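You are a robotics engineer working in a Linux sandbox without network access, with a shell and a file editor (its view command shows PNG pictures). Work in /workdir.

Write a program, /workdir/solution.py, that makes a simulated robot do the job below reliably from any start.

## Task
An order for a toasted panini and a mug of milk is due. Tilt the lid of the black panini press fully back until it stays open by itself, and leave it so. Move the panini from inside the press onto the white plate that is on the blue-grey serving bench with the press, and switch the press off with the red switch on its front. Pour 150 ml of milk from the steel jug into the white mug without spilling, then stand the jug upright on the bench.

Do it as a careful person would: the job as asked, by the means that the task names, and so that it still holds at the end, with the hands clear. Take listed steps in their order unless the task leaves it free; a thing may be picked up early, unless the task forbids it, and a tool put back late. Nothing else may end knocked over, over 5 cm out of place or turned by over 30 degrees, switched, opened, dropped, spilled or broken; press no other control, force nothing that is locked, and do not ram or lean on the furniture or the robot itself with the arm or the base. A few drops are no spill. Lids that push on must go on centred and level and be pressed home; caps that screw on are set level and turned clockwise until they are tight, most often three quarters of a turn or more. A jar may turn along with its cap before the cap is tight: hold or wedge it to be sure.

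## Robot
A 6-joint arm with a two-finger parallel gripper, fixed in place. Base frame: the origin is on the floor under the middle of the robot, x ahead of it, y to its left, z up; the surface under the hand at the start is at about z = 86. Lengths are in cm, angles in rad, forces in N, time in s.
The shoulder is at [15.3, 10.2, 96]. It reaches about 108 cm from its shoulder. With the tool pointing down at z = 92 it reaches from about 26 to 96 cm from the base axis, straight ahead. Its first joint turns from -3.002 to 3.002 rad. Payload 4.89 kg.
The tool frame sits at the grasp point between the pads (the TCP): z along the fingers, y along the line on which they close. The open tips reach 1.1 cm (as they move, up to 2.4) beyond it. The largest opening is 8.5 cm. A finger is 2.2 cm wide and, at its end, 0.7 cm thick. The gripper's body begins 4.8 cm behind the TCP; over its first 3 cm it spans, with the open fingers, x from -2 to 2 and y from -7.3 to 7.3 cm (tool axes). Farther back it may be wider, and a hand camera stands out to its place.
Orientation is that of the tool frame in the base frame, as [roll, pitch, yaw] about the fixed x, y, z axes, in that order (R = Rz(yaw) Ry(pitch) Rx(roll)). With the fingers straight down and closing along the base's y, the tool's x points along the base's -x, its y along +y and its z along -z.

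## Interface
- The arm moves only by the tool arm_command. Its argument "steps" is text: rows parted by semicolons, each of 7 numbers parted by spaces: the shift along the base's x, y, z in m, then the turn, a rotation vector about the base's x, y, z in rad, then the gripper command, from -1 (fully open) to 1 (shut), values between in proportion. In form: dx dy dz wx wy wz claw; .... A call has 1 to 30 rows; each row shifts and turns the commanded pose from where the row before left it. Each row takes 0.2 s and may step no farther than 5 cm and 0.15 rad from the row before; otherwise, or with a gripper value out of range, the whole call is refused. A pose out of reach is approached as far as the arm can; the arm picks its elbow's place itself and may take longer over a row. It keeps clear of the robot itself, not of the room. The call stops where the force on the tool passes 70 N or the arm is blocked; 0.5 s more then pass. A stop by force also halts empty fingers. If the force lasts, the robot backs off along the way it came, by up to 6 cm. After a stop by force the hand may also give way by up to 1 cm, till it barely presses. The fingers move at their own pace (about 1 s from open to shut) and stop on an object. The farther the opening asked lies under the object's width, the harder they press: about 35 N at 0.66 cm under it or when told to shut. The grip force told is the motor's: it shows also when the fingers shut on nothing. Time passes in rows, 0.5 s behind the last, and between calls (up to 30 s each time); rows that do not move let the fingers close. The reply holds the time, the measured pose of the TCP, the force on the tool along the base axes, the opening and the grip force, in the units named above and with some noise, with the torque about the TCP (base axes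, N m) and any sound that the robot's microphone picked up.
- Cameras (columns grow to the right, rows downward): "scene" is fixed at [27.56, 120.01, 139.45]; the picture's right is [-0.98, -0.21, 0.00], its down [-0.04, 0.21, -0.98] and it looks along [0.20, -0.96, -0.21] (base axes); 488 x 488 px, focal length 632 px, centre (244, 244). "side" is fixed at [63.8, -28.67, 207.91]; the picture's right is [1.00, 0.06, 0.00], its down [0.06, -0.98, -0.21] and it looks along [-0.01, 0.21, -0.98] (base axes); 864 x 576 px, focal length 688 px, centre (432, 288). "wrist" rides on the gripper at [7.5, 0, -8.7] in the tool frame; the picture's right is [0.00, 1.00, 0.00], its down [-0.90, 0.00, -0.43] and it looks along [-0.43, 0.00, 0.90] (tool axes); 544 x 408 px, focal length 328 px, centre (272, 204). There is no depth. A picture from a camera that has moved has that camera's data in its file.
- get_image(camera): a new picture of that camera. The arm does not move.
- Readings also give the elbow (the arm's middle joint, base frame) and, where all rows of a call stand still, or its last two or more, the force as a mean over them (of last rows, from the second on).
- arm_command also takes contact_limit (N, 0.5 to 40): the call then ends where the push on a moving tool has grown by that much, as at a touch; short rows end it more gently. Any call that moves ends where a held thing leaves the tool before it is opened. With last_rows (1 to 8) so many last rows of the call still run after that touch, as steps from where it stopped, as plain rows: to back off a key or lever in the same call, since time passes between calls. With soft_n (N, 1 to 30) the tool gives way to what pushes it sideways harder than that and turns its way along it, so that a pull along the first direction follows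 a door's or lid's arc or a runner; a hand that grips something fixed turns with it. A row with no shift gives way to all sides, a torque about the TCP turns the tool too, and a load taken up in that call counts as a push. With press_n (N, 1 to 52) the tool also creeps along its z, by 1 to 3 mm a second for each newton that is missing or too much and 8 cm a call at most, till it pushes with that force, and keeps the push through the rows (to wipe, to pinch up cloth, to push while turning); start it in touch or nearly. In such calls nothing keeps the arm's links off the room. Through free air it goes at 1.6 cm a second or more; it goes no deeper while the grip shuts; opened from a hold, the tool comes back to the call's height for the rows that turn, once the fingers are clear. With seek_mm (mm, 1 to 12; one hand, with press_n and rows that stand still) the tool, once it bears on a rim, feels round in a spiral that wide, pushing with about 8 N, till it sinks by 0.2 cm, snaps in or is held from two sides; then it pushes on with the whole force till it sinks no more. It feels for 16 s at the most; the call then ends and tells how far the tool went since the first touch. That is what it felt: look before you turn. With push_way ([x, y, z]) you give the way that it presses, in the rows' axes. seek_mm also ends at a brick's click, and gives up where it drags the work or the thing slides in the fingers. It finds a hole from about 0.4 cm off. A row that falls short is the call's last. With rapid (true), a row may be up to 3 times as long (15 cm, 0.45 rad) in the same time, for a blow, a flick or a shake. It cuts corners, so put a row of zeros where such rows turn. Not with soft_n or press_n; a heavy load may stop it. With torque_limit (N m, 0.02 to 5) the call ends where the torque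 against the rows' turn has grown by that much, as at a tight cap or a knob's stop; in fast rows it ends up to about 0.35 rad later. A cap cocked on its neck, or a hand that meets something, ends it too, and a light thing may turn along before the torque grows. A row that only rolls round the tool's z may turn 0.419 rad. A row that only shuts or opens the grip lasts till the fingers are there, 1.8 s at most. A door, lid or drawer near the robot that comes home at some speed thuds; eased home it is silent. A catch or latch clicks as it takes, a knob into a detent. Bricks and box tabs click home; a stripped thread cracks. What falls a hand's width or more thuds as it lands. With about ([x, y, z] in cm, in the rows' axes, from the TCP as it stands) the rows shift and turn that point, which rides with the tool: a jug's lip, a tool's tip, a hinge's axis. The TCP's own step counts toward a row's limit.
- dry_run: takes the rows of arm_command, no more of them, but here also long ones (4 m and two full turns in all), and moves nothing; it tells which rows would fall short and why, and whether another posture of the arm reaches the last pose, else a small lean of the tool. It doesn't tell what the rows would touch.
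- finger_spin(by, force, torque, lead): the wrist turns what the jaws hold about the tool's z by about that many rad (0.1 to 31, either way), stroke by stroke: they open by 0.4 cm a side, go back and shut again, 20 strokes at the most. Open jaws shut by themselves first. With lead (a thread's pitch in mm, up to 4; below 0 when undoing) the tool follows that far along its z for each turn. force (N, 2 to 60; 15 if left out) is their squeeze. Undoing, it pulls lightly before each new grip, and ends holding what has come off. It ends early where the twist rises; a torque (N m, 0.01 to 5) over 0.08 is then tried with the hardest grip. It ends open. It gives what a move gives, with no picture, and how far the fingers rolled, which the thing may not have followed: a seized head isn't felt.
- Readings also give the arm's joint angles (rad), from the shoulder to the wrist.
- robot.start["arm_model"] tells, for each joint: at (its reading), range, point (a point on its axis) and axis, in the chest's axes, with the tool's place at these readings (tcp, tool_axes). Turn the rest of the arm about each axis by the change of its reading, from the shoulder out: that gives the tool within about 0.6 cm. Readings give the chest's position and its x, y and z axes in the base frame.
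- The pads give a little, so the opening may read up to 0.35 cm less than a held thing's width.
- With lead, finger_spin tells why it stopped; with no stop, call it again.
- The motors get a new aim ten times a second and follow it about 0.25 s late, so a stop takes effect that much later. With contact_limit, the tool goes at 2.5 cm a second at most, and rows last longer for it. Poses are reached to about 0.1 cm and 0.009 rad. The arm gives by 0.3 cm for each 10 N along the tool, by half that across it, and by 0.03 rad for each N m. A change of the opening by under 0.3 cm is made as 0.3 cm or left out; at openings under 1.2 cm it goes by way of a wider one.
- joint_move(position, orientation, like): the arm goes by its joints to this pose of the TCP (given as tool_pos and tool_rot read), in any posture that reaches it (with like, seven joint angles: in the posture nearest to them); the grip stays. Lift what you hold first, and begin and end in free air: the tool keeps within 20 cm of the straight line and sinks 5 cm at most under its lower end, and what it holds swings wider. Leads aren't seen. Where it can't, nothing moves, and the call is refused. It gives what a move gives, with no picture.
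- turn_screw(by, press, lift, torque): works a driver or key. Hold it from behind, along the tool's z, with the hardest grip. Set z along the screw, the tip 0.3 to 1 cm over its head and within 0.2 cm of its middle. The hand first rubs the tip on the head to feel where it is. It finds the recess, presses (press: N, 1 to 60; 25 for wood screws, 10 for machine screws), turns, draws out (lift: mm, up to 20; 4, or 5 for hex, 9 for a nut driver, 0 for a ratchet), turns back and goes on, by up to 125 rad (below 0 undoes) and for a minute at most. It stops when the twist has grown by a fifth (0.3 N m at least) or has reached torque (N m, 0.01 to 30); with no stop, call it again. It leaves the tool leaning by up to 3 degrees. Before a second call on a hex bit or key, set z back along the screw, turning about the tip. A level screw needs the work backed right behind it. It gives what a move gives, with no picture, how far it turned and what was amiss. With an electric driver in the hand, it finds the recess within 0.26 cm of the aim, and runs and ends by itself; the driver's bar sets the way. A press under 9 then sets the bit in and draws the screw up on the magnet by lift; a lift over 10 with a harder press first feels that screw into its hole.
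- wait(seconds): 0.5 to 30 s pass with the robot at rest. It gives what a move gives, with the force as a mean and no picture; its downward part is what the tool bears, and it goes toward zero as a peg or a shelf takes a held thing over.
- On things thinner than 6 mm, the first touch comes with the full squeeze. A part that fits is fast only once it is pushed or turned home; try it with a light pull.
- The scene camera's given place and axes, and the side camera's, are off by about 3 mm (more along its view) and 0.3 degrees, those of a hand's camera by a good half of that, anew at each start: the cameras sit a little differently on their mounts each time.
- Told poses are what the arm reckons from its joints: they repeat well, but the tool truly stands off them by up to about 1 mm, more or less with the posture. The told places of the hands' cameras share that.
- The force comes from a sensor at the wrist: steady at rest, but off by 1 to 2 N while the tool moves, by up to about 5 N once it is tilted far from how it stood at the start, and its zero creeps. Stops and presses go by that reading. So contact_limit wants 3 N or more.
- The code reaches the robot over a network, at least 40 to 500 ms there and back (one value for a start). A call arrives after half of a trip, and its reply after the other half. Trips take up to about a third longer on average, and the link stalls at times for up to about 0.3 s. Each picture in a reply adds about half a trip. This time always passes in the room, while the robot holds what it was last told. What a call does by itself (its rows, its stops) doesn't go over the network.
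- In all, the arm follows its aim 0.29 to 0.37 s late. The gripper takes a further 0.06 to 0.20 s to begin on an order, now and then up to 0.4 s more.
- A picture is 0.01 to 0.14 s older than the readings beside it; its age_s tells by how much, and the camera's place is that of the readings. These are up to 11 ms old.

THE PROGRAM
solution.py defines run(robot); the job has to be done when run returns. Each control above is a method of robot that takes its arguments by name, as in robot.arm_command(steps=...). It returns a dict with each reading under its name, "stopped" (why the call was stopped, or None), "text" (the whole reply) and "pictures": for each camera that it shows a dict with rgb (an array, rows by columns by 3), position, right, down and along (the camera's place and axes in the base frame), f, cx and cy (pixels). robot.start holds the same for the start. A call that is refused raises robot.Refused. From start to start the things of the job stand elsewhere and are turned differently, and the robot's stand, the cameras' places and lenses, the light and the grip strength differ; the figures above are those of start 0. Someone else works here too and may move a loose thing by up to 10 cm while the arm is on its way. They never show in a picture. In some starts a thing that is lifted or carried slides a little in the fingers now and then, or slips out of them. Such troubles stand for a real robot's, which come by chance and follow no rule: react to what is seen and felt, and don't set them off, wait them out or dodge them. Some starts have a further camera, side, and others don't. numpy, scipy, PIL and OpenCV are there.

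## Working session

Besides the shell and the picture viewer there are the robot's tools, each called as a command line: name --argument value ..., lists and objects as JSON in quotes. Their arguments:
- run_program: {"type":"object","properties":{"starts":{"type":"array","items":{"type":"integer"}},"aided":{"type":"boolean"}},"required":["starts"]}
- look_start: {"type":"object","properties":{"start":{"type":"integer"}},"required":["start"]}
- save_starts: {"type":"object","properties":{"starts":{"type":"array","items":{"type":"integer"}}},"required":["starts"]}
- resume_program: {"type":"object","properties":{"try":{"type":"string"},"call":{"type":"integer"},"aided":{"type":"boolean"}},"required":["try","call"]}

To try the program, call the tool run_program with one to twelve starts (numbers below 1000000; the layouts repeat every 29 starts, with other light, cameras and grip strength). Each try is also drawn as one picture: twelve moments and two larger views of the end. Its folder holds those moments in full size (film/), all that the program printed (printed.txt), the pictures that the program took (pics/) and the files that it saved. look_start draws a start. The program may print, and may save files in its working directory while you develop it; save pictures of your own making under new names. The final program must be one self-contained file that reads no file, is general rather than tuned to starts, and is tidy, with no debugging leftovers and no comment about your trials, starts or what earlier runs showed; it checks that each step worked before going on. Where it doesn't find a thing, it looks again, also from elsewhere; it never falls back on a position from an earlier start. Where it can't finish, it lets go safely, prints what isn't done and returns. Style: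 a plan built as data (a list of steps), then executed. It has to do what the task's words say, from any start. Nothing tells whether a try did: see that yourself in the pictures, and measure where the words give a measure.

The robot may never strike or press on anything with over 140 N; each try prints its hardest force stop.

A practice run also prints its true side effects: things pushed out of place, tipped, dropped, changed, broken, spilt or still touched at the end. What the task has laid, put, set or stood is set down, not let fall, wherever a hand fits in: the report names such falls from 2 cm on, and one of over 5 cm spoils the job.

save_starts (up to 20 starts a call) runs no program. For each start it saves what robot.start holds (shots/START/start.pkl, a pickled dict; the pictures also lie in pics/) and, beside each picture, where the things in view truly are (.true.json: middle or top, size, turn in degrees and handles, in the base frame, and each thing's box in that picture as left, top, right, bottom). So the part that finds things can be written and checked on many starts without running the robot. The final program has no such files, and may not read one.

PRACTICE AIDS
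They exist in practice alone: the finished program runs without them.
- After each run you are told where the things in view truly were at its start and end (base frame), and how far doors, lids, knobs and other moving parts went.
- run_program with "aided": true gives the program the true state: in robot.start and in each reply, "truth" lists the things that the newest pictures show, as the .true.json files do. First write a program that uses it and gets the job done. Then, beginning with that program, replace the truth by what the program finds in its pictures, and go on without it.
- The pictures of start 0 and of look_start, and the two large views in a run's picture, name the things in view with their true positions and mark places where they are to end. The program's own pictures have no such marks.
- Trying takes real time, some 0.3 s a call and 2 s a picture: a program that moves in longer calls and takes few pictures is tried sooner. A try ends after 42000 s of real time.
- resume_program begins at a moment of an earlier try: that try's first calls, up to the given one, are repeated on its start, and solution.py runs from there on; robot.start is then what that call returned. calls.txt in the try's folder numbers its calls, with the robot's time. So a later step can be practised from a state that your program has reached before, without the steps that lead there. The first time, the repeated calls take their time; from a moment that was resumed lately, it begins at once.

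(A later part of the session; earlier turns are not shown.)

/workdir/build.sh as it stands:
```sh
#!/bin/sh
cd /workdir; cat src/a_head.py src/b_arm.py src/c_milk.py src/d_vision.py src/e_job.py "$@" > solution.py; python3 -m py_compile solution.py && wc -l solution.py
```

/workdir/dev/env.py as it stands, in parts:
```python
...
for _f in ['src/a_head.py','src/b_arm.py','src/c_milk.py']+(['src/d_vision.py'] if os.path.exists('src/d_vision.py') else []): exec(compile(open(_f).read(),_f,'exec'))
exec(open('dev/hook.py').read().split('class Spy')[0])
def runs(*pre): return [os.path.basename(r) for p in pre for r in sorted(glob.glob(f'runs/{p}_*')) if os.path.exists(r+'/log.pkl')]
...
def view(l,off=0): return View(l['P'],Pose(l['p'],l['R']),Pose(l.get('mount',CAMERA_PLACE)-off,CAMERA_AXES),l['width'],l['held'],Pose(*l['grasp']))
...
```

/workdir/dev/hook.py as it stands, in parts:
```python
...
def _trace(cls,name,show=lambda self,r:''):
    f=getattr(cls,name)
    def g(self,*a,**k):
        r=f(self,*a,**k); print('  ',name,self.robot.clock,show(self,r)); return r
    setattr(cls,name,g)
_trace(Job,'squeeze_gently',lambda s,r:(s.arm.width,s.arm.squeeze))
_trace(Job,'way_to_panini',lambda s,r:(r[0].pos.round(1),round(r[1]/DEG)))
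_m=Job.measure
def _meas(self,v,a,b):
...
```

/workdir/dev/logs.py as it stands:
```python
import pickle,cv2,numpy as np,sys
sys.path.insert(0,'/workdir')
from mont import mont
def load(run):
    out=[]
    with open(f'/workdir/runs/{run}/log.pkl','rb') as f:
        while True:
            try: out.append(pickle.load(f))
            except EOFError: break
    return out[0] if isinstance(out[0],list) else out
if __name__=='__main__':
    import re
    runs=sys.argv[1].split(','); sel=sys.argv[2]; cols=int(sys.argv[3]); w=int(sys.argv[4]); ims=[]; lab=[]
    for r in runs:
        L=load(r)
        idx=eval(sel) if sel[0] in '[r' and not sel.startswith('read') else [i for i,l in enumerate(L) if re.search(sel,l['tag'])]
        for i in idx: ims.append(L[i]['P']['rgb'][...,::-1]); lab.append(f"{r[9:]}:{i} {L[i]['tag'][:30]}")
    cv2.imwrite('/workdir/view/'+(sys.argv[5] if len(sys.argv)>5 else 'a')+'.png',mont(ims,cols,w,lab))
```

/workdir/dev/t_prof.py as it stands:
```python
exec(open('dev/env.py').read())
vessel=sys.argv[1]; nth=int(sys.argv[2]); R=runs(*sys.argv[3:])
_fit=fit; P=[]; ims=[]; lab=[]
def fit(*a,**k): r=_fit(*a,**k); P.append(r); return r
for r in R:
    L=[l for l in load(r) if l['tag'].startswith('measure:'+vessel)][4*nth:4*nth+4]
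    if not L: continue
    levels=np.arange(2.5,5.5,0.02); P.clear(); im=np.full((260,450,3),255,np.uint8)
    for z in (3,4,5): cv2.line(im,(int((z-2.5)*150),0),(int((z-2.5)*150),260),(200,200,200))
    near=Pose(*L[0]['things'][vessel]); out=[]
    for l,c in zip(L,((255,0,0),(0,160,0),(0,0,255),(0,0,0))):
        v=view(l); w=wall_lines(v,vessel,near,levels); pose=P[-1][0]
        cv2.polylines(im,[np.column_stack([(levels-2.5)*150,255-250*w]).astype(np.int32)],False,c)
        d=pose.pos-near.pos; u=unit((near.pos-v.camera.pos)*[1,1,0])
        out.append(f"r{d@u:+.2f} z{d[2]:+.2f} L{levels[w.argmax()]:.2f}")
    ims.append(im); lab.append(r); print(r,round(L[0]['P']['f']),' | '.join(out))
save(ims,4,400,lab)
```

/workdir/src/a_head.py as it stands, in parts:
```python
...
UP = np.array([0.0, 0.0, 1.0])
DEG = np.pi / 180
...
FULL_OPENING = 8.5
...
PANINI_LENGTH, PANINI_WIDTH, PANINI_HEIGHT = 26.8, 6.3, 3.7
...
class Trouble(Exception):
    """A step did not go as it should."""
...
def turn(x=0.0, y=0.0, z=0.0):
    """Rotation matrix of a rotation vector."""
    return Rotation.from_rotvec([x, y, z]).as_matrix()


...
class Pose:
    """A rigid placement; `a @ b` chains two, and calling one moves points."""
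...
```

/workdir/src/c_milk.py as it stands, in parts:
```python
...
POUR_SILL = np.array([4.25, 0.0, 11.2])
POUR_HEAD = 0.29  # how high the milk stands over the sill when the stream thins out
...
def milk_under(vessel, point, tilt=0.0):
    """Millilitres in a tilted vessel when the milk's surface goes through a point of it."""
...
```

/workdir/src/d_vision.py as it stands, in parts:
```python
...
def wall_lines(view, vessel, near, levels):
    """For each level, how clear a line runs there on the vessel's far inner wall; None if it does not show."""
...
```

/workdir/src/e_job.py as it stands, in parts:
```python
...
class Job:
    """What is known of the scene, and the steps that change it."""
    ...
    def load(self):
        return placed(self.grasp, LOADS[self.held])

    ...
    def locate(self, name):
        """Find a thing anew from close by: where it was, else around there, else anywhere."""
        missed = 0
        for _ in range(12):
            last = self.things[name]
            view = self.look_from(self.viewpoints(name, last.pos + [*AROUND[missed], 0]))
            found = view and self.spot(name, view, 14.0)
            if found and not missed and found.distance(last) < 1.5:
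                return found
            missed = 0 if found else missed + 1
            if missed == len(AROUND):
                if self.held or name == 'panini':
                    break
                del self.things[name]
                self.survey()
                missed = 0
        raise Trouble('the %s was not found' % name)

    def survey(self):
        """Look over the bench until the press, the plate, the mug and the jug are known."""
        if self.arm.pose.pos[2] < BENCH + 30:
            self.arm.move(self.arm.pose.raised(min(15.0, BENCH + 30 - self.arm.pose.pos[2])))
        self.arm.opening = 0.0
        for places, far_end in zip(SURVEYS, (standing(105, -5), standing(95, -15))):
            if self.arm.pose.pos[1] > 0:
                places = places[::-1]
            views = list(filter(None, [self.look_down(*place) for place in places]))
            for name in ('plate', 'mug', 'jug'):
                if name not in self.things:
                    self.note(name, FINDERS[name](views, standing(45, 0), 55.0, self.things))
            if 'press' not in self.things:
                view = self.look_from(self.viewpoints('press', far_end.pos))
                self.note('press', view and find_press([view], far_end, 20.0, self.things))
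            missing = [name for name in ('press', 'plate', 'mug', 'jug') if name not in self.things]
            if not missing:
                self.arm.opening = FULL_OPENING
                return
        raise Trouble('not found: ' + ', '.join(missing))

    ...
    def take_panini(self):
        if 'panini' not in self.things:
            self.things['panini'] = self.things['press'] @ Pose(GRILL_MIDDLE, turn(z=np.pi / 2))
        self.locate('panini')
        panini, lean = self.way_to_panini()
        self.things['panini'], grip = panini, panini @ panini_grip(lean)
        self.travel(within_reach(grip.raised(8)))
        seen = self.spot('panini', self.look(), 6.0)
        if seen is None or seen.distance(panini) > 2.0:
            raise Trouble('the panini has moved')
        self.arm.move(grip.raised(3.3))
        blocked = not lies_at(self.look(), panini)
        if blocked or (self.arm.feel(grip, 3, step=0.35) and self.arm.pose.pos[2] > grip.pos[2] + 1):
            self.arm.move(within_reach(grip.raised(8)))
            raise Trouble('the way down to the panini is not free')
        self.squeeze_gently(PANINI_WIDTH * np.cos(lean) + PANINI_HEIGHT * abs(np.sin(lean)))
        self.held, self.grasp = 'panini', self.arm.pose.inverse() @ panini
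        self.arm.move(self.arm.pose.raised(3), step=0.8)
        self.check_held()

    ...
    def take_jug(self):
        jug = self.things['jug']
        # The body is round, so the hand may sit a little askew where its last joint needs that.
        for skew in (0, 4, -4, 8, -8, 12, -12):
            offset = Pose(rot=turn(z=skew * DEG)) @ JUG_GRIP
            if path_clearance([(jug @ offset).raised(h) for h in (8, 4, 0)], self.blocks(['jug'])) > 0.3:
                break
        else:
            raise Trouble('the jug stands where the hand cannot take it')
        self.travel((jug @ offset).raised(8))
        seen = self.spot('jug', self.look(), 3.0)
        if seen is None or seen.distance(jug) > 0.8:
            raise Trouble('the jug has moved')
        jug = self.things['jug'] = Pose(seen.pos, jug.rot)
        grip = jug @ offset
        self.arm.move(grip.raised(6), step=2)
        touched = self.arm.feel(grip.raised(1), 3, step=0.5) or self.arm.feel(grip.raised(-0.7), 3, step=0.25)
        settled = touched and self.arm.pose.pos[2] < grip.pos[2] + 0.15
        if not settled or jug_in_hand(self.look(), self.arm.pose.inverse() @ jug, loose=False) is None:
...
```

```bash
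cd /workdir && python3 - <<'EOF'
def sub(f,a,b):
    s=open(f).read(); assert s.count(a)==1,(f,a,s.count(a)); open(f,'w').write(s.replace(a,b))
e='src/e_job.py'
sub(e,'''        for _ in range(12):
            last = self.things[name]
''','''        for _ in range(12):
            if name not in self.things:
                self.survey()
            last = self.things[name]
''')
sub(e,'''                del self.things[name]
                self.survey()
''','''                del self.things[name]
''')
sub(e,'''        self.locate('panini')
        panini, lean''','''        self.arm.opening = FULL_OPENING
        self.locate('panini')
        panini, lean''')
sub(e,'''            raise Trouble('the jug stands where the hand cannot take it')
''','''            raise Trouble('the jug stands where the hand cannot take it')
        self.arm.opening = FULL_OPENING
''')
sub(e,'PANINI_WIDTH * np.cos(lean) + PANINI_HEIGHT * abs(np.sin(lean))','PANINI_WIDTH * np.cos(lean) + 0.8 * PANINI_HEIGHT * abs(np.sin(lean))')
sub('dev/hook.py',"_trace(Job,'way_to_panini',lambda s,r:(r[0].pos.round(1),round(r[1]/DEG)))\n","""_wp=Job.way_to_panini
def _way(self):
    r=_wp(self)
    if r[1]: print('lean',round(r[1]/DEG),r[0].pos.round(1))
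    return r
Job.way_to_panini=_way
""")
EOF
./build.sh dev/hook.py
```

```text
1463 solution.py
```

run_program --starts '[75,80,81,82,83,84,85,86,87,88,91,104]'

```text
start 75: the program ran to its end; ended at 230 s after 124 calls; force stops 0; side effects: none; picture: runs/027_start75/film.png
truly, at the start (base frame, cm): panini press lid middle [90.4, -2.0, 97.9], turned to 11.5 degrees (shut 0.0, open 100.0); cheese panini middle [88.0, -2.0, 93.6], turned 0.0 degrees; side plate middle [41.6, -29.7, 87.0], turned 6.0 degrees; panini press switch middle [77.9, -13.0, 88.7], turned to 7.0 degrees (shut -7.0, open 7.0); steel milk jug middle [34.7, 10.5, 91.5], turned -85.0 degrees; mug middle [51.5, -10.3, 90.7], turned -10.0 degrees; serving bench top [70.0, -53.3, 86.0], turned -90.0 degrees
truly, at the end (base frame, cm): panini press lid middle [107.8, -2.0, 106.1], turned to 100.0 degrees (shut 0.0, open 100.0); cheese panini middle [41.4, -29.5, 89.7], turned 16.0 degrees; side plate middle [41.6, -29.7, 87.0], turned 6.0 degrees; panini press switch middle [77.9, -13.0, 88.8], turned to -7.0 degrees (shut -7.0, open 7.0); steel milk jug middle [34.8, 10.6, 91.5], turned -86.0 degrees; mug middle [51.5, -10.3, 90.7], turned -10.0 degrees; serving bench top [70.0, -53.3, 86.0], turned -90.0 degrees; tongs middle [64.0, -3.6, 87.5], turned -90.0 degrees; loyalty card middle [61.5, -25.5, 86.0], turned -87.0 degrees
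truly, parts that move: panini press lid turns from 0 (shut) to 100 (open) degrees: 11.5 at the start, 11.5 to 100 on the way, 100 at the end; panini press switch turns from -7 (shut) to 7 (open) degrees: 7 at the start, -7 to 7 on the way, -7 at the end; spray bottle trigger turns from 0 (shut) to 20 (open) degrees: -0 at the start, -0 to -0 on the way, -0 at the end
lies 0.92 |  squeeze_gently 73.0 (6.24, 5.9) | heard click 109.1 | measure jug 209.4 131.1 | poured to 76.9 176.0 7.77 31.6 | measure mug 148.6 222.7 | The mug holds about 149 ml. | DONE 8

start 80: the program ran to its end; ended at 289 s after 120 calls; force stops 0; side effects: none; picture: runs/027_start80/film.png
truly, at the start (base frame, cm): panini press lid middle [95.4, -7.0, 97.9], turned to 11.5 degrees (shut 0.0, open 100.0); cheese panini middle [93.0, -7.0, 93.6], turned 0.0 degrees; side plate middle [43.6, -32.1, 87.0], turned 4.0 degrees; panini press switch middle [82.9, -18.0, 88.7], turned to 7.0 degrees (shut -7.0, open 7.0); steel milk jug middle [51.5, 29.7, 91.5], turned -3.0 degrees; mug middle [47.8, -4.5, 90.7], turned -28.0 degrees; serving bench top [75.0, -58.3, 86.0], turned -90.0 degrees
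truly, at the end (base frame, cm): panini press lid middle [112.8, -7.0, 106.1], turned to 100.0 degrees (shut 0.0, open 100.0); cheese panini middle [43.7, -32.0, 89.7], turned 16.0 degrees; side plate middle [43.6, -32.1, 87.0], turned 4.0 degrees; panini press switch middle [83.0, -18.1, 88.8], turned to -7.0 degrees (shut -7.0, open 7.0); steel milk jug middle [51.4, 29.8, 91.5], turned -1.0 degrees; mug middle [47.8, -4.5, 90.7], turned -28.0 degrees; serving bench top [75.0, -58.3, 86.0], turned -90.0 degrees; tongs middle [69.0, -8.6, 87.5], turned -90.0 degrees
truly, parts that move: panini press lid turns from 0 (shut) to 100 (open) degrees: 11.5 at the start, 11.5 to 100 on the way, 100 at the end; panini press switch turns from -7 (shut) to 7 (open) degrees: 7 at the start, -7 to 7 on the way, -7 at the end; spray bottle trigger turns from 0 (shut) to 20 (open) degrees: -0 at the start, -0 to -0 on the way, -0 at the end
lies 0.92 |  squeeze_gently 90.2 (6.24, 6.1) | heard click 137.8 | measure jug 187.6 167.1 | poured to 80.4 222.3 7.71 29.3 | measure mug 142.7 277.9 | The mug holds about 143 ml. | DONE 8

start 81: the program ran to its end; ended at 274 s after 123 calls; force stops 0; side effects: none; picture: runs/027_start81/film.png
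truly, at the start (base frame, cm): panini press lid middle [90.4, -7.0, 97.9], turned to 11.5 degrees (shut 0.0, open 100.0); cheese panini middle [88.0, -7.0, 93.6], turned 0.0 degrees; side plate middle [38.1, -28.3, 87.0], turned -129.0 degrees; panini press switch middle [77.9, -18.0, 88.7], turned to 7.0 degrees (shut -7.0, open 7.0); steel milk jug middle [37.8, 26.2, 91.5], turned -161.0 degrees; mug middle [36.3, -1.6, 90.7], turned -119.0 degrees; serving bench top [70.0, -58.3, 86.0], turned -90.0 degrees
truly, at the end (base frame, cm): panini press lid middle [107.8, -7.0, 106.1], turned to 100.0 degrees (shut 0.0, open 100.0); cheese panini middle [38.2, -28.3, 89.7], turned -29.0 degrees; side plate middle [38.1, -28.3, 87.0], turned -129.0 degrees; panini press switch middle [78.0, -18.1, 88.8], turned to -7.0 degrees (shut -7.0, open 7.0); steel milk jug middle [38.0, 26.5, 91.5], turned -162.0 degrees; mug middle [36.3, -1.6, 90.7], turned -119.0 degrees; serving bench top [70.0, -58.3, 86.0], turned -90.0 degrees; tongs middle [64.0, -8.6, 87.5], turned -90.0 degrees
truly, parts that move: panini press lid turns from 0 (shut) to 100 (open) degrees: 11.5 at the start, 11.5 to 100 on the way, 100 at the end; panini press switch turns from -7 (shut) to 7 (open) degrees: 7 at the start, -7 to 7 on the way, -7 at the end; spray bottle trigger turns from 0 (shut) to 20 (open) degrees: -0 at the start, -0 to -0 on the way, -0 at the end
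lies 0.92 |  squeeze_gently 81.8 (6.24, 4.2) | heard click 123.1 | measure jug 184.4 148.4 | poured to 81.0 205.8 7.64 20.9 | slid 233.8 7.56 [-0.02  0.   -0.49] [0. 3. 0.] | measure mug 149.2 264.8 | The mug holds about 149 ml. | DONE 8

start 82: the program ran to its end; ended at 304 s after 134 calls; force stops 0; side effects: none; picture: runs/027_start82/film.png
truly, at the start (base frame, cm): panini press lid middle [90.4, -2.0, 97.9], turned to 11.5 degrees (shut 0.0, open 100.0); cheese panini middle [88.0, -2.0, 93.6], turned 0.0 degrees; side plate middle [42.2, -18.7, 87.0], turned -50.0 degrees; panini press switch middle [77.9, -13.0, 88.7], turned to 7.0 degrees (shut -7.0, open 7.0); steel milk jug middle [32.0, 23.2, 91.5], turned 73.0 degrees; mug middle [53.2, 5.1, 90.7], turned 108.0 degrees; serving bench top [70.0, -53.3, 86.0], turned -90.0 degrees
truly, at the end (base frame, cm): panini press lid middle [107.9, -2.0, 106.1], turned to 100.0 degrees (shut 0.0, open 100.0); cheese panini middle [42.3, -18.7, 89.7], turned 15.0 degrees; side plate middle [42.2, -18.7, 87.0], turned -50.0 degrees; panini press switch middle [78.0, -13.1, 88.8], turned to -7.0 degrees (shut -7.0, open 7.0); steel milk jug middle [32.2, 23.1, 91.5], turned 73.0 degrees; mug middle [53.2, 5.1, 90.7], turned 108.0 degrees; serving bench top [70.0, -53.3, 86.0], turned -90.0 degrees; tongs middle [64.0, -3.6, 87.5], turned -90.0 degrees; loyalty card middle [61.5, -25.5, 86.0], turned -87.0 degrees
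truly, parts that move: panini press lid turns from 0 (shut) to 100 (open) degrees: 11.5 at the start, 11.5 to 100 on the way, 100 at the end; panini press switch turns from -7 (shut) to 7 (open) degrees: 7 at the start, -7 to 7 on the way, -7 at the end; spray bottle trigger turns from 0 (shut) to 20 (open) degrees: -0 at the start, -0 to -0 on the way, -0 at the end
lies 0.11 | move the panini onto the plate: the way down to the panini is not free | lies 0.94 |  squeeze_gently 103.0 (6.24, 5.0) | heard click 144.5 | measure jug 212.5 171.4 | poured to 76.4 232.9 7.76 40.8 | measure mug 151.5 294.2 | The mug holds about 151 ml. | DONE 8

start 83: the program ran to its end; ended at 289 s after 139 calls; force stops 0; side effects: none; picture: runs/027_start83/film.png
truly, at the start (base frame, cm): panini press lid middle [90.4, -12.0, 97.9], turned to 11.5 degrees (shut 0.0, open 100.0); cheese panini middle [88.0, -12.0, 93.6], turned 0.0 degrees; side plate middle [44.0, -37.8, 87.0], turned -157.0 degrees; panini press switch middle [77.9, -23.0, 88.7], turned to 7.0 degrees (shut -7.0, open 7.0); steel milk jug middle [43.3, 23.5, 91.5], turned 160.0 degrees; mug middle [34.5, -15.1, 90.7], turned 110.0 degrees; serving bench top [70.0, -63.3, 86.0], turned -90.0 degrees
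truly, at the end (base frame, cm): panini press lid middle [107.8, -12.0, 106.1], turned to 100.0 degrees (shut 0.0, open 100.0); cheese panini middle [44.1, -37.7, 89.7], turned -14.0 degrees; side plate middle [44.0, -37.8, 87.0], turned -157.0 degrees; steel milk jug middle [43.4, 23.4, 91.5], turned 159.0 degrees; mug middle [34.5, -15.1, 90.7], turned 110.0 degrees; serving bench top [70.0, -63.3, 86.0], turned -90.0 degrees; tongs middle [64.0, -13.6, 87.5], turned -90.0 degrees; paper napkin middle [67.1, 20.8, 86.4], its own corners [[59.5, 29.2, 86.4], [58.7, 13.2, 86.4], [74.7, 12.4, 86.4], [75.5, 28.4, 86.4]], 100% lying open; paper napkin middle [67.7, 20.8, 86.2], its own corners [[60.0, 29.1, 86.2], [59.4, 13.1, 86.2], [75.4, 12.5, 86.2], [76.0, 28.5, 86.2]], 100% lying open; paper napkin middle [67.4, 21.2, 86.3], its own corners [[59.3, 29.0, 86.3], [59.5, 13.0, 86.3], [75.5, 13.3, 86.3], [75.3, 29.3, 86.3]], 100% lying open; paper napkin middle [68.0, 21.2, 86.2], its own corners [[59.7, 28.9, 86.2], [60.3, 12.9, 86.2], [76.3, 13.5, 86.2], [75.7, 29.5, 86.2]], 100% lying open; napkin tray middle [68.0, 21.0, 87.1], turned -90.0 degrees
truly, parts that move: panini press lid turns from 0 (shut) to 100 (open) degrees: 11.5 at the start, 11.5 to 100 on the way, 100 at the end; panini press switch turns from -7 (shut) to 7 (open) degrees: 7 at the start, -7 to 7 on the way, -7 at the end; spray bottle trigger turns from 0 (shut) to 20 (open) degrees: -0 at the start, -0 to -0 on the way, -0 at the end
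move the panini onto the plate: the panini has moved | lean 6 [ 93.9 -10.2  91.8] | lies 0.93 |  squeeze_gently 103.8 (6.32, 5.7) | heard click 145.4 | measure jug 210.4 171.1 | poured to 76.7 225.9 7.77 29.6 | measure mug 151.5 280.8 | The mug holds about 151 ml. | DONE 8

start 84: the program ran to its end; ended at 296 s after 134 calls; force stops 0; side effects: none; picture: runs/027_start84/film.png
truly, at the start (base frame, cm): panini press lid middle [85.4, -7.0, 97.9], turned to 11.5 degrees (shut 0.0, open 100.0); cheese panini middle [83.0, -7.0, 93.6], turned 0.0 degrees; side plate middle [40.7, -33.1, 87.0], turned 106.0 degrees; panini press switch middle [72.9, -18.0, 88.7], turned to 7.0 degrees (shut -7.0, open 7.0); steel milk jug middle [47.0, 28.9, 91.5], turned -83.0 degrees; mug middle [39.8, -13.5, 90.7], turned 162.0 degrees; serving bench top [65.0, -58.3, 86.0], turned -90.0 degrees
truly, at the end (base frame, cm): panini press lid middle [102.8, -7.0, 106.1], turned to 100.0 degrees (shut 0.0, open 100.0); cheese panini middle [40.7, -33.3, 89.7], turned -29.0 degrees; side plate middle [40.7, -33.1, 87.0], turned 106.0 degrees; steel milk jug middle [47.2, 29.1, 91.5], turned -83.0 degrees; mug middle [39.8, -13.5, 90.7], turned 162.0 degrees; serving bench top [65.0, -58.3, 86.0], turned -90.0 degrees; tongs middle [59.0, -8.6, 87.5], turned -90.0 degrees; paper napkin middle [62.1, 25.8, 86.4], its own corners [[54.5, 34.2, 86.4], [53.7, 18.2, 86.4], [69.7, 17.4, 86.4], [70.5, 33.4, 86.4]], 100% lying open; paper napkin middle [62.7, 25.8, 86.2], its own corners [[55.0, 34.1, 86.2], [54.4, 18.1, 86.2], [70.4, 17.5, 86.2], [71.0, 33.5, 86.2]], 100% lying open; paper napkin middle [62.4, 26.2, 86.3], its own corners [[54.3, 34.0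, 86.3], [54.5, 18.1, 86.3], [70.5, 18.3, 86.3], [70.3, 34.3, 86.3]], 100% lying open; paper napkin middle [63.0, 26.2, 86.2], its own corners [[54.7, 33.9, 86.2], [55.3, 17.9, 86.2], [71.3, 18.5, 86.2], [70.7, 34.5, 86.2]], 100% lying open; napkin tray middle [63.0, 26.0, 87.1], turned -90.0 degrees
truly, parts that move: panini press lid turns from 0 (shut) to 100 (open) degrees: 11.5 at the start, 11.5 to 100 on the way, 100 at the end; panini press switch turns from -7 (shut) to 7 (open) degrees: 7 at the start, -7 to 7 on the way, -7 at the end; spray bottle trigger turns from 0 (shut) to 20 (open) degrees: -0 at the start, -0 to -0 on the way, -0 at the end
lies -0.37 | move the panini onto the plate: the way down to the panini is not free | lies 0.91 |  squeeze_gently 100.1 (6.23, 4.5) | heard click 144.3 | measure jug 206.7 170.8 | poured to 77.3 228.2 7.75 36.8 | measure mug 149.9 286.1 | The mug holds about 150 ml. | DONE 8

start 85: the program ran to its end; ended at 396 s after 186 calls; force stops 0; side effects: none; picture: runs/027_start85/film.png
truly, at the start (base frame, cm): panini press lid middle [90.4, -12.0, 97.9], turned to 11.5 degrees (shut 0.0, open 100.0); cheese panini middle [88.0, -12.0, 93.6], turned 0.0 degrees; side plate middle [37.7, -39.0, 87.0], turned -105.0 degrees; panini press switch middle [77.9, -23.0, 88.7], turned to 7.0 degrees (shut -7.0, open 7.0); steel milk jug middle [31.8, 22.1, 91.5], turned 72.0 degrees; mug middle [52.0, -2.8, 90.7], turned -115.0 degrees; serving bench top [70.0, -63.3, 86.0], turned -90.0 degrees
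truly, at the end (base frame, cm): panini press lid middle [107.8, -12.0, 106.1], turned to 100.0 degrees (shut 0.0, open 100.0); cheese panini middle [38.1, -39.0, 89.7], turned 1.0 degrees; side plate middle [37.7, -39.0, 87.0], turned -105.0 degrees; panini press switch middle [77.9, -23.1, 88.8], turned to -7.0 degrees (shut -7.0, open 7.0); steel milk jug middle [31.4, 22.0, 91.5], turned 73.0 degrees; mug middle [52.1, -2.9, 90.7], turned -116.0 degrees; tongs middle [64.0, -13.6, 87.5], turned -90.0 degrees; paper napkin middle [67.1, 20.8, 86.4], its own corners [[59.5, 29.2, 86.4], [58.7, 13.2, 86.4], [74.7, 12.4, 86.4], [75.5, 28.4, 86.4]], 100% lying open; paper napkin middle [67.7, 20.8, 86.2], its own corners [[60.0, 29.1, 86.2], [59.4, 13.1, 86.2], [75.4, 12.5, 86.2], [76.0, 28.5, 86.2]], 100% lying open; paper napkin middle [67.4, 21.2, 86.3], its own corners [[59.3, 29.0, 86.3], [59.5, 13.0, 86.3], [75.5, 13.3, 86.3], [75.3, 29.3, 86.3]], 100% lying open; paper napkin middle [68.0, 21.2, 86.2], its own corners [[59.7, 28.9, 86.2], [60.3, 12.9, 86.2], [76.3, 13.5, 86.2], [75.7, 29.5, 86.2]], 100% lying open; napkin tray middle [68.0, 21.0, 87.1], turned -90.0 degrees
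truly, parts that move: panini press lid turns from 0 (shut) to 100 (open) degrees: 11.5 at the start, 11.5 to 100 on the way, 100 at the end; panini press switch turns from -7 (shut) to 7 (open) degrees: 7 at the start, -7 to 7 on the way, -7 at the end; spray bottle trigger turns from 0 (shut) to 20 (open) degrees: -0 at the start, -0 to -0 on the way, -0 at the end
lies -0.06 | move the panini onto the plate: the way down to the panini is not free | lean 6 [ 94.  -10.2  91.8] | lies 0.92 |  squeeze_gently 116.5 (6.36, 6.0) | heard click 161.7 | measure jug 192.4 188.4 | poured to 79.6 238.5 7.76 30.9 | measure mug 134.9 288.8 | poured to 80.4 336.8 7.76 30.6 | measure mug 158.0 387.1 | The mug holds about 158 ml. | DONE 8

start 86: the program ran to its end; ended at 228 s after 123 calls; force stops 0; side effects: none; picture: runs/027_start86/film.png
truly, at the start (base frame, cm): panini press lid middle [90.4, -7.0, 97.9], turned to 11.5 degrees (shut 0.0, open 100.0); cheese panini middle [88.0, -7.0, 93.6], turned 0.0 degrees; side plate middle [37.5, -30.8, 87.0], turned -6.0 degrees; panini press switch middle [77.9, -18.0, 88.7], turned to 7.0 degrees (shut -7.0, open 7.0); steel milk jug middle [48.0, 21.7, 91.5], turned -39.0 degrees; mug middle [42.8, 5.5, 90.7], turned -135.0 degrees; serving bench top [70.0, -58.3, 86.0], turned -90.0 degrees
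truly, at the end (base frame, cm): panini press lid middle [107.8, -7.0, 106.1], turned to 100.0 degrees (shut 0.0, open 100.0); cheese panini middle [37.5, -30.7, 89.7], turned 1.0 degrees; side plate middle [37.5, -30.8, 87.0], turned -6.0 degrees; panini press switch middle [77.9, -18.1, 88.8], turned to -7.0 degrees (shut -7.0, open 7.0); steel milk jug middle [48.1, 21.9, 91.5], turned -39.0 degrees; mug middle [42.8, 5.5, 90.7], turned -135.0 degrees; serving bench top [70.0, -58.3, 86.0], turned -90.0 degrees; tongs middle [64.0, -8.6, 87.5], turned -90.0 degrees
truly, parts that move: panini press lid turns from 0 (shut) to 100 (open) degrees: 11.5 at the start, 11.5 to 100 on the way, 100 at the end; panini press switch turns from -7 (shut) to 7 (open) degrees: 7 at the start, -7 to 7 on the way, -7 at the end; spray bottle trigger turns from 0 (shut) to 20 (open) degrees: -0 at the start, -0 to -0 on the way, -0 at the end
lies 0.91 |  squeeze_gently 72.9 (6.23, 6.0) | heard click 110.0 | measure jug 190.8 132.2 | poured to 79.8 176.0 7.77 30.4 | measure mug 149.9 220.2 | The mug holds about 150 ml. | DONE 8

start 87: the program ran to its end; ended at 216 s after 119 calls; force stops 0; side effects: none; picture: runs/027_start87/film.png
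truly, at the start (base frame, cm): panini press lid middle [90.4, -2.0, 97.9], turned to 11.5 degrees (shut 0.0, open 100.0); cheese panini middle [88.0, -2.0, 93.6], turned 0.0 degrees; side plate middle [41.2, -28.4, 87.0], turned 139.0 degrees; panini press switch middle [77.9, -13.0, 88.7], turned to 7.0 degrees (shut -7.0, open 7.0); steel milk jug middle [41.7, 26.3, 91.5], turned -33.0 degrees; mug middle [33.7, -6.2, 90.7], turned 98.0 degrees; serving bench top [70.0, -53.3, 86.0], turned -90.0 degrees
truly, at the end (base frame, cm): panini press lid middle [107.8, -2.0, 106.1], turned to 100.0 degrees (shut 0.0, open 100.0); cheese panini middle [41.5, -28.4, 89.7], turned -30.0 degrees; side plate middle [41.2, -28.4, 87.0], turned 139.0 degrees; panini press switch middle [77.9, -13.0, 88.8], turned to -7.0 degrees (shut -7.0, open 7.0); steel milk jug middle [41.8, 26.4, 91.5], turned -32.0 degrees; mug middle [33.7, -6.2, 90.7], turned 98.0 degrees; serving bench top [70.0, -53.3, 86.0], turned -90.0 degrees; tongs middle [64.0, -3.6, 87.5], turned -90.0 degrees; loyalty card middle [61.5, -25.5, 86.0], turned -87.0 degrees
truly, parts that move: panini press lid turns from 0 (shut) to 100 (open) degrees: 11.5 at the start, 11.5 to 100 on the way, 100 at the end; panini press switch turns from -7 (shut) to 7 (open) degrees: 7 at the start, -7 to 7 on the way, -7 at the end; spray bottle trigger turns from 0 (shut) to 20 (open) degrees: -0 at the start, -0 to -0 on the way, -0 at the end
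lies 0.91 |  squeeze_gently 67.9 (6.24, 8.9) | heard click 99.3 | measure jug 209.4 120.9 | poured to 76.9 164.1 7.77 35.0 | measure mug 151.5 208.4 | The mug holds about 151 ml. | DONE 8

start 88: the program ran to its end; ended at 245 s after 124 calls; force stops 0; side effects: none; picture: runs/027_start88/film.png
truly, at the start (base frame, cm): panini press lid middle [90.4, -7.0, 97.9], turned to 11.5 degrees (shut 0.0, open 100.0); cheese panini middle [88.0, -7.0, 93.6], turned 0.0 degrees; side plate middle [38.5, -29.1, 87.0], turned -95.0 degrees; panini press switch middle [77.9, -18.0, 88.7], turned to 7.0 degrees (shut -7.0, open 7.0); steel milk jug middle [38.9, 15.4, 91.5], turned -145.0 degrees; mug middle [50.5, -0.5, 90.7], turned 57.0 degrees; serving bench top [70.0, -58.3, 86.0], turned -90.0 degrees
truly, at the end (base frame, cm): panini press lid middle [107.8, -7.0, 106.1], turned to 100.0 degrees (shut 0.0, open 100.0); cheese panini middle [38.4, -29.2, 89.7], turned 1.0 degrees; side plate middle [38.5, -29.1, 87.0], turned -95.0 degrees; panini press switch middle [78.0, -18.1, 88.8], turned to -7.0 degrees (shut -7.0, open 7.0); steel milk jug middle [39.0, 15.4, 91.5], turned -145.0 degrees; mug middle [50.5, -0.5, 90.7], turned 57.0 degrees; serving bench top [70.0, -58.3, 86.0], turned -90.0 degrees; tongs middle [64.0, -8.6, 87.5], turned -90.0 degrees
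truly, parts that move: panini press lid turns from 0 (shut) to 100 (open) degrees: 11.5 at the start, 11.5 to 100 on the way, 100 at the end; panini press switch turns from -7 (shut) to 7 (open) degrees: 7 at the start, -7 to 7 on the way, -7 at the end; spray bottle trigger turns from 0 (shut) to 20 (open) degrees: -0 at the start, -0 to -0 on the way, -0 at the end
lies 0.91 |  squeeze_gently 79.5 (6.23, 6.9) | heard click 119.4 | measure jug 205.7 143.3 | poured to 77.4 189.4 7.75 35.7 | measure mug 152.1 237.3 | The mug holds about 152 ml. | DONE 8

start 91: the program ran to its end; ended at 259 s after 122 calls; force stops 0; side effects: none; picture: runs/027_start91/film.png
truly, at the start (base frame, cm): panini press lid middle [95.4, -12.0, 97.9], turned to 11.5 degrees (shut 0.0, open 100.0); cheese panini middle [93.0, -12.0, 93.6], turned 0.0 degrees; side plate middle [40.6, -35.0, 87.0], turned 91.0 degrees; panini press switch middle [82.9, -23.0, 88.7], turned to 7.0 degrees (shut -7.0, open 7.0); steel milk jug middle [54.3, 13.8, 91.5], turned -113.0 degrees; mug middle [58.4, -32.5, 90.7], turned -80.0 degrees; serving bench top [75.0, -63.3, 86.0], turned -90.0 degrees
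truly, at the end (base frame, cm): panini press lid middle [112.9, -12.0, 106.1], turned to 100.0 degrees (shut 0.0, open 100.0); cheese panini middle [40.5, -34.7, 89.7], turned 0.0 degrees; side plate middle [40.6, -35.0, 87.0], turned 91.0 degrees; panini press switch middle [83.0, -23.1, 88.8], turned to -7.0 degrees (shut -7.0, open 7.0); steel milk jug middle [54.4, 14.0, 91.5], turned -113.0 degrees; mug middle [58.4, -32.5, 90.7], turned -80.0 degrees; serving bench top [75.0, -63.3, 86.0], turned -90.0 degrees; tongs middle [69.0, -13.6, 87.5], turned -90.0 degrees
truly, parts that move: panini press lid turns from 0 (shut) to 100 (open) degrees: 11.5 at the start, 11.5 to 100 on the way, 100 at the end; panini press switch turns from -7 (shut) to 7 (open) degrees: 7 at the start, -7 to 7 on the way, -7 at the end; spray bottle trigger turns from 0 (shut) to 20 (open) degrees: -0 at the start, -0 to -0 on the way, -0 at the end
lies 0.93 |  squeeze_gently 73.1 (6.24, 4.9) | heard click 113.5 | measure jug 193.5 137.2 | poured to 79.4 194.0 7.76 36.6 | measure mug 146.9 251.0 | The mug holds about 147 ml. | DONE 8

start 104: the program ran to its end; ended at 346 s after 173 calls; force stops 0; side effects: none; picture: runs/027_start104/film.png
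truly, at the start (base frame, cm): panini press lid middle [90.4, -2.0, 97.9], turned to 11.5 degrees (shut 0.0, open 100.0); cheese panini middle [88.0, -2.0, 93.6], turned 0.0 degrees; side plate middle [41.6, -29.7, 87.0], turned 6.0 degrees; panini press switch middle [77.9, -13.0, 88.7], turned to 7.0 degrees (shut -7.0, open 7.0); steel milk jug middle [34.7, 10.5, 91.5], turned -85.0 degrees; mug middle [51.5, -10.3, 90.7], turned -10.0 degrees; serving bench top [70.0, -53.3, 86.0], turned -90.0 degrees
truly, at the end (base frame, cm): panini press lid middle [107.8, -2.0, 106.1], turned to 100.0 degrees (shut 0.0, open 100.0); cheese panini middle [41.5, -29.5, 89.7], turned 15.0 degrees; side plate middle [41.6, -29.7, 87.0], turned 6.0 degrees; panini press switch middle [78.0, -13.1, 88.8], turned to -7.0 degrees (shut -7.0, open 7.0); steel milk jug middle [35.1, 10.7, 91.5], turned -85.0 degrees; mug middle [51.5, -10.3, 90.7], turned -10.0 degrees; serving bench top [70.0, -53.3, 86.0], turned -90.0 degrees; tongs middle [64.0, -3.6, 87.5], turned -90.0 degrees; loyalty card middle [61.5, -25.5, 86.0], turned -87.0 degrees
truly, parts that move: panini press lid turns from 0 (shut) to 100 (open) degrees: 11.5 at the start, 11.5 to 100 on the way, 100 at the end; panini press switch turns from -7 (shut) to 7 (open) degrees: 7 at the start, -7 to 7 on the way, -7 at the end; spray bottle trigger turns from 0 (shut) to 20 (open) degrees: -0 at the start, -0 to -0 on the way, -0 at the end
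move the panini onto the plate: the panini has moved | lies 0.93 |  squeeze_gently 87.0 (6.28, 4.3) | heard click 127.9 | measure jug 214.6 151.7 | poured to 76.1 197.7 7.75 18.8 | measure mug 139.8 245.3 | poured to 76.8 289.8 7.75 19.4 | measure mug 159.3 338.4 | The mug holds about 159 ml. | DONE 8
```

```bash
cd /workdir; for r in runs/027_*; do echo -n "$r waits: "; awk '$4=="wait"{printf "%s ", $2}' $r/calls.txt; echo; done; python3 dev/t_prof.py mug 1 027; cp view/a.png view/b.png; python3 dev/t_prof.py mug 0 027; python3 -c "
import cv2,numpy as np
cv2.imwrite('view/a.png',np.vstack([cv2.imread('view/a.png'),cv2.resize(cv2.imread('view/b.png'),(cv2.imread('view/a.png').shape[1],231))]))"
```

```text
runs/027_start104 waits: 46.5 79.3 83.0 87.0 175.1 201.3 267.3 293.5 
runs/027_start75 waits: 44.8 65.7 69.8 73.0 153.3 179.6 
runs/027_start80 waits: 56.5 84.8 90.2 195.4 226.3 
runs/027_start81 waits: 51.7 78.0 81.8 175.8 209.6 
runs/027_start82 waits: 54.8 97.9 103.0 199.1 236.8 
runs/027_start83 waits: 50.0 84.1 88.2 92.1 96.0 99.9 103.8 199.7 229.7 
runs/027_start84 waits: 53.1 95.3 100.1 199.0 232.0 
runs/027_start85 waits: 53.8 95.9 100.1 104.1 108.3 112.3 116.5 214.6 242.3 314.5 340.7 
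runs/027_start86 waits: 45.3 66.4 69.6 72.9 153.0 179.6 
runs/027_start87 waits: 44.6 64.7 67.9 143.0 167.7 
runs/027_start88 waits: 49.8 72.4 76.0 79.5 168.1 193.1 
runs/027_start91 waits: 46.4 68.9 73.1 162.9 197.7 
027_start104 328 r-0.10 z+0.39 L4.68 | r-0.07 z+0.35 L4.86 | r-0.13 z+0.41 L4.92 | r-0.16 z+0.42 L5.08
027_start85 328 r-0.06 z+0.50 L4.52 | r-0.10 z+0.46 L4.78 | r-0.17 z+0.58 L5.00 | r-0.11 z+0.49 L5.02
027_start104 328 r-0.02 z+0.40 L4.42 | r-0.13 z+0.36 L4.48 | r-0.19 z+0.44 L4.64 | r-0.11 z+0.46 L4.78
027_start75 328 r-0.06 z+0.40 L4.50 | r-0.15 z+0.41 L4.48 | r-0.19 z+0.45 L4.66 | r-0.05 z+0.40 L4.82
027_start80 328 r-0.14 z+0.42 L4.38 | r-0.19 z+0.38 L4.26 | r-0.12 z+0.42 L4.52 | r-0.05 z+0.44 L4.66
027_start81 328 r-0.17 z+0.41 L4.40 | r-0.12 z+0.35 L4.56 | r-0.15 z+0.46 L4.74 | r-0.08 z+0.40 L4.80
027_start82 328 r-0.04 z+0.45 L4.44 | r-0.15 z+0.26 L4.68 | r-0.19 z+0.45 L4.82 | r-0.08 z+0.34 L4.90
027_start83 328 r-0.03 z+0.41 L4.70 | r-0.15 z+0.39 L4.54 | r-0.19 z+0.44 L4.74 | r-0.03 z+0.40 L4.88
027_start84 328 r-0.06 z+0.45 L4.62 | r-0.10 z+0.45 L4.54 | r-0.10 z+0.44 L4.30 | r-0.11 z+0.47 L4.88
027_start85 328 r-0.08 z+0.53 L4.64 | r-0.09 z+0.44 L4.58 | r-0.16 z+0.60 L4.78 | r-0.11 z+0.49 L4.84
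027_start86 328 r-0.05 z+0.40 L4.46 | r-0.06 z+0.33 L4.54 | r-0.13 z+0.44 L4.78 | r-0.08 z+0.38 L4.82
027_start87 328 r-0.12 z+0.40 L4.82 | r-0.12 z+0.38 L4.52 | r-0.12 z+0.44 L4.78 | r-0.10 z+0.41 L4.88
027_start88 328 r-0.15 z+0.42 L4.50 | r-0.06 z+0.30 L4.68 | r-0.14 z+0.39 L4.82 | r-0.17 z+0.40 L4.88
027_start91 328 r-0.04 z+0.44 L4.74 | r-0.16 z+0.46 L4.66 | r-0.16 z+0.49 L4.48 | r-0.12 z+0.47 L4.88
```

View /workdir/view/a.png

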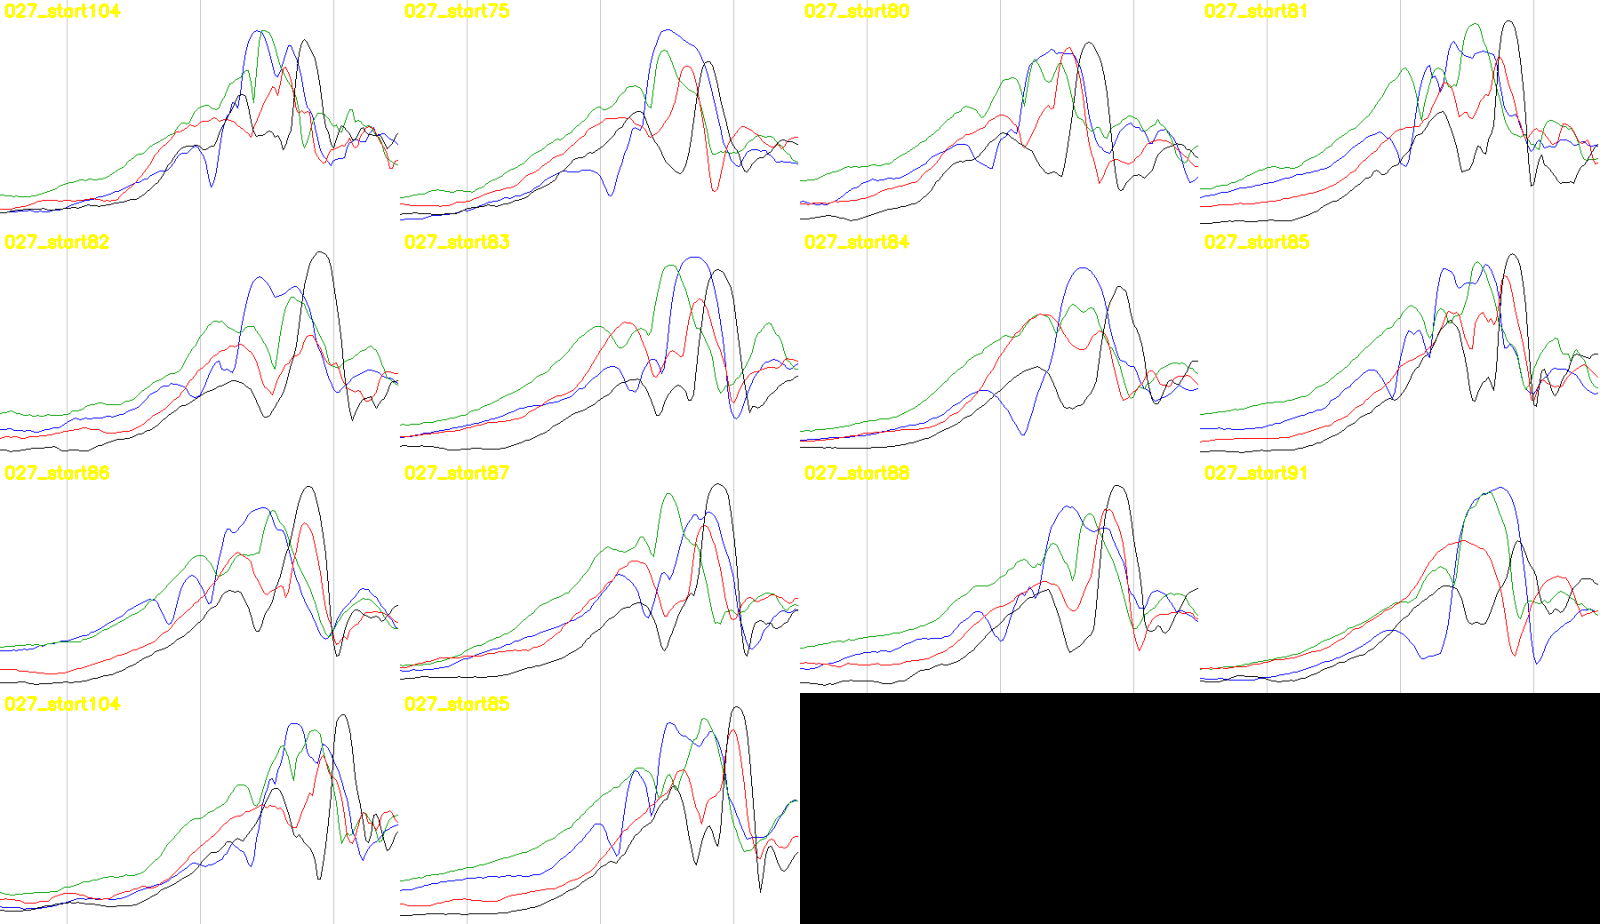

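```bash
cd /workdir && cat > dev/t_reg.py <<'EOF'
exec(open('dev/env.py').read())
OFF=pickle.load(open('dev/off.pkl','rb')); D={}
levels=np.arange(2.5,6.0,0.02)
for r in runs(*sys.argv[1:]):
    L=load(r); off=OFF.get(r,0)
    J=[l for l in L if l['tag'].startswith('measure:jug')][:4]
    idx=[i for i,l in enumerate(L) if l['tag'].startswith('measure:mug')]
    if not J or not idx: continue
    pj=[wall_lines(view(l,off),'jug',Pose(*l['things']['jug']),levels) for l in J]
    for n in range(len(idx)//4):
        if r[:3] in ('019','024') and n<len(idx)//4-1: continue
        M=[L[i] for i in idx[4*n:4*n+4]]
        H=[(np.degrees(np.arccos(min(1,(l['R']@l['grasp'][1])[2,2]))),l['width']) for l in L[:idx[4*n]] if l['held']=='jug']
        t,w=max(H)
        D[r+'.%d'%n]=dict(t=t,w=w,n=n,prof=dict(jug=pj,mug=[wall_lines(view(l,off),'mug',Pose(*l['things']['mug']),levels) for l in M]))
pickle.dump(D,open('dev/reg.pkl','wb'))
EOF
python3 dev/t_reg.py 019 024 025 027; cat > dev/t_reg2.py <<'EOF'
exec(open('dev/env.py').read())
D=pickle.load(open('dev/reg.pkl','rb')); levels=np.arange(2.5,6.0,0.02)
def pk(s): return lambda P: levels[gaussian_filter1d(np.nansum(P,0),s).argmax()]
def fl(s): return lambda P: levels[gaussian_filter1d(np.nansum(P,0),s,order=1)[:-15].argmin()]
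def mix(s): return lambda P: (pk(s)(P)+fl(s)(P))/2
F={'pk.5':pk(.5),'pk7':pk(7),'fl3':fl(3),'fl5':fl(5),'fl7':fl(7),'mix5':mix(5),'mix7':mix(7)}
left=lambda t: milk_under('jug',POUR_SILL+turn(y=-t*DEG)@(POUR_HEAD*UP),t*DEG)
names=list(D); T=np.array([D[r]['t'] for r in names]); Lf=np.array([left(t) for t in T])
vol=lambda v,a: np.array([milk_under(v,x*UP) for x in a])
E={k:{v:vol(v,[f([p for p in D[r]['prof'][v] if p is not None]) for r in names]) for v in ('jug','mug')} for k,f in F.items()}
print('mug:    ','      '.join('%8s'%b for b in E))
for a in E:
    print('%6s'%a,'  '.join('%5.1f/%.1f/%4.1f'%((lambda x:(x.mean(),x.std(),np.abs(x-x.mean()).max()))(E[b]['mug']-E[a]['jug']+Lf)) for b in E))
for i,r in enumerate(names): print(r,T[i].round(1),int(Lf[i]),[int(round(E[a]['jug'][i])) for a in ('pk7','fl5','mix7')],[int(round(E[a]['mug'][i])) for a in ('pk.5','pk7','fl5','mix7')])
EOF
python3 dev/t_reg2.py
```

```text
mug:         pk.5           pk7           fl3           fl5           fl7          mix5          mix7
  pk.5  -1.4/4.8/15.7   -4.0/4.2/13.0    5.3/4.3/12.6    5.3/3.8/11.6    5.4/3.9/12.5    1.1/3.9/12.6    0.7/3.9/12.6
   pk7  -0.3/4.2/14.6   -2.9/3.6/ 8.0    6.4/3.6/10.1    6.4/3.2/ 9.1    6.5/3.1/ 8.6    2.1/3.2/ 8.1    1.8/3.2/ 8.1
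   fl3 -12.1/4.5/14.0  -14.7/4.0/ 7.8   -5.4/3.9/ 9.5   -5.4/3.6/ 8.5   -5.3/3.6/ 8.0   -9.7/3.6/ 7.5  -10.0/3.7/ 7.5
   fl5 -12.4/4.4/13.7  -14.9/4.0/ 8.2   -5.7/3.9/10.3   -5.7/3.5/ 9.3   -5.6/3.5/ 8.8   -9.9/3.6/ 8.3  -10.3/3.6/ 8.3
   fl7 -12.8/4.3/14.3  -15.4/3.8/ 8.2   -6.2/3.7/10.3   -6.2/3.3/ 9.3   -6.1/3.3/ 8.8  -10.4/3.4/ 8.4  -10.7/3.4/ 8.4
  mix5  -6.5/4.4/14.8   -9.1/3.8/ 7.6    0.1/3.8/ 9.7    0.1/3.3/ 8.7    0.2/3.3/ 8.2   -4.1/3.4/ 7.7   -4.4/3.4/ 7.7
  mix7  -6.6/4.2/14.7   -9.2/3.7/ 8.1    0.1/3.6/10.2    0.1/3.2/ 9.2    0.2/3.2/ 8.7   -4.2/3.3/ 8.2   -4.5/3.3/ 8.2
019_start2.2 78.8 47 [188, 198, 193] [143, 143, 149, 146]
019_start3.0 76.8 59 [200, 211, 206] [141, 138, 148, 143]
019_start5.2 78.7 47 [188, 199, 193] [143, 141, 149, 145]
019_start7.1 76.4 62 [205, 215, 210] [143, 140, 148, 144]
019_start8.1 77.0 58 [199, 209, 205] [143, 143, 153, 148]
024_start10.0 76.4 62 [214, 228, 220] [149, 148, 158, 152]
024_start11.0 78.1 51 [197, 208, 203] [151, 140, 155, 148]
024_start12.1 79.6 42 [191, 201, 197] [149, 146, 154, 150]
024_start13.0 77.0 58 [204, 218, 211] [147, 149, 158, 153]
024_start6.0 77.6 54 [203, 213, 208] [147, 145, 152, 149]
024_start9.1 78.8 46 [196, 206, 201] [143, 142, 153, 147]
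025_start72.0 76.8 59 [208, 218, 213] [152, 149, 156, 153]
025_start73.0 77.3 56 [209, 223, 216] [152, 146, 158, 152]
025_start74.0 77.9 52 [206, 219, 213] [156, 148, 161, 154]
025_start76.0 80.3 37 [185, 197, 191] [144, 143, 149, 146]
025_start77.0 78.8 47 [201, 217, 209] [160, 159, 167, 163]
025_start78.0 79.5 42 [193, 207, 200] [149, 147, 154, 151]
025_start79.0 79.0 45 [197, 210, 204] [151, 150, 157, 154]
027_start104.0 75.7 66 [215, 224, 220] [140, 142, 153, 148]
027_start104.1 77.0 58 [215, 224, 220] [159, 153, 163, 158]
027_start75.0 76.6 60 [209, 222, 216] [149, 143, 153, 148]
027_start80.0 80.5 36 [188, 200, 194] [143, 140, 148, 144]
027_start81.0 80.8 35 [184, 196, 190] [149, 145, 155, 150]
027_start82.0 76.2 64 [213, 224, 219] [151, 151, 158, 155]
027_start83.0 76.9 59 [210, 223, 218] [151, 149, 156, 152]
027_start84.0 77.4 55 [207, 221, 214] [150, 146, 156, 151]
027_start85.0 79.5 42 [192, 204, 199] [135, 143, 155, 149]
027_start85.1 80.7 36 [192, 204, 199] [158, 149, 162, 156]
027_start86.0 79.7 41 [191, 206, 198] [150, 145, 155, 150]
027_start87.0 76.8 59 [209, 220, 216] [151, 150, 158, 154]
027_start88.0 77.3 56 [206, 218, 212] [152, 151, 157, 154]
027_start91.0 79.7 41 [193, 207, 200] [147, 145, 153, 149]
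```

```bash
cd /workdir && cat > dev/t_w.py <<'EOF'
exec(open('dev/env.py').read())
for r in runs('025','027'):
    print(r,[(l['width'],l['squeeze']) for l in load(r) if l['held']=='panini'])
EOF
python3 dev/t_w.py; grep -il -E "dent|spoil|squash" runs/*/printed.txt runs/*/*.txt 2>/dev/null | head; ls runs/027_start87; python3 dev/logs.py 027_start85 'mug_is_in_place|right_jug|stand_jug' 4 400
```

```text
025_start72 [(6.24, 4.7), (6.24, 4.5)]
025_start73 [(6.23, 4.5), (6.23, 5.4)]
025_start74 [(6.24, 5.2), (6.24, 5.6)]
025_start75 []
025_start76 [(6.24, 4.4), (6.24, 4.9)]
025_start77 [(6.24, 3.8), (6.24, 3.4)]
025_start78 [(6.23, 4.7), (6.23, 4.6)]
025_start79 [(6.23, 3.4), (6.23, 4.3)]
027_start104 [(6.23, 3.3), (6.23, 3.8)]
027_start75 [(6.24, 6.7), (6.24, 5.6)]
027_start80 [(6.24, 5.8), (6.24, 6.3)]
027_start81 [(6.24, 4.0), (6.24, 3.3)]
027_start82 [(6.24, 5.6), (6.24, 5.7)]
027_start83 [(6.32, 5.5), (6.32, 4.8)]
027_start84 [(6.23, 4.9), (6.23, 5.0)]
027_start85 [(6.36, 5.5), (6.36, 5.0)]
027_start86 [(6.23, 5.5), (6.23, 5.7)]
027_start87 [(6.24, 9.0), (6.24, 8.8)]
027_start88 [(6.23, 6.6), (6.23, 6.4)]
027_start91 [(6.24, 4.9), (6.24, 4.5)]
calls.txt
film
film.png
log.pkl
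pics
printed.txt
solution.py
```

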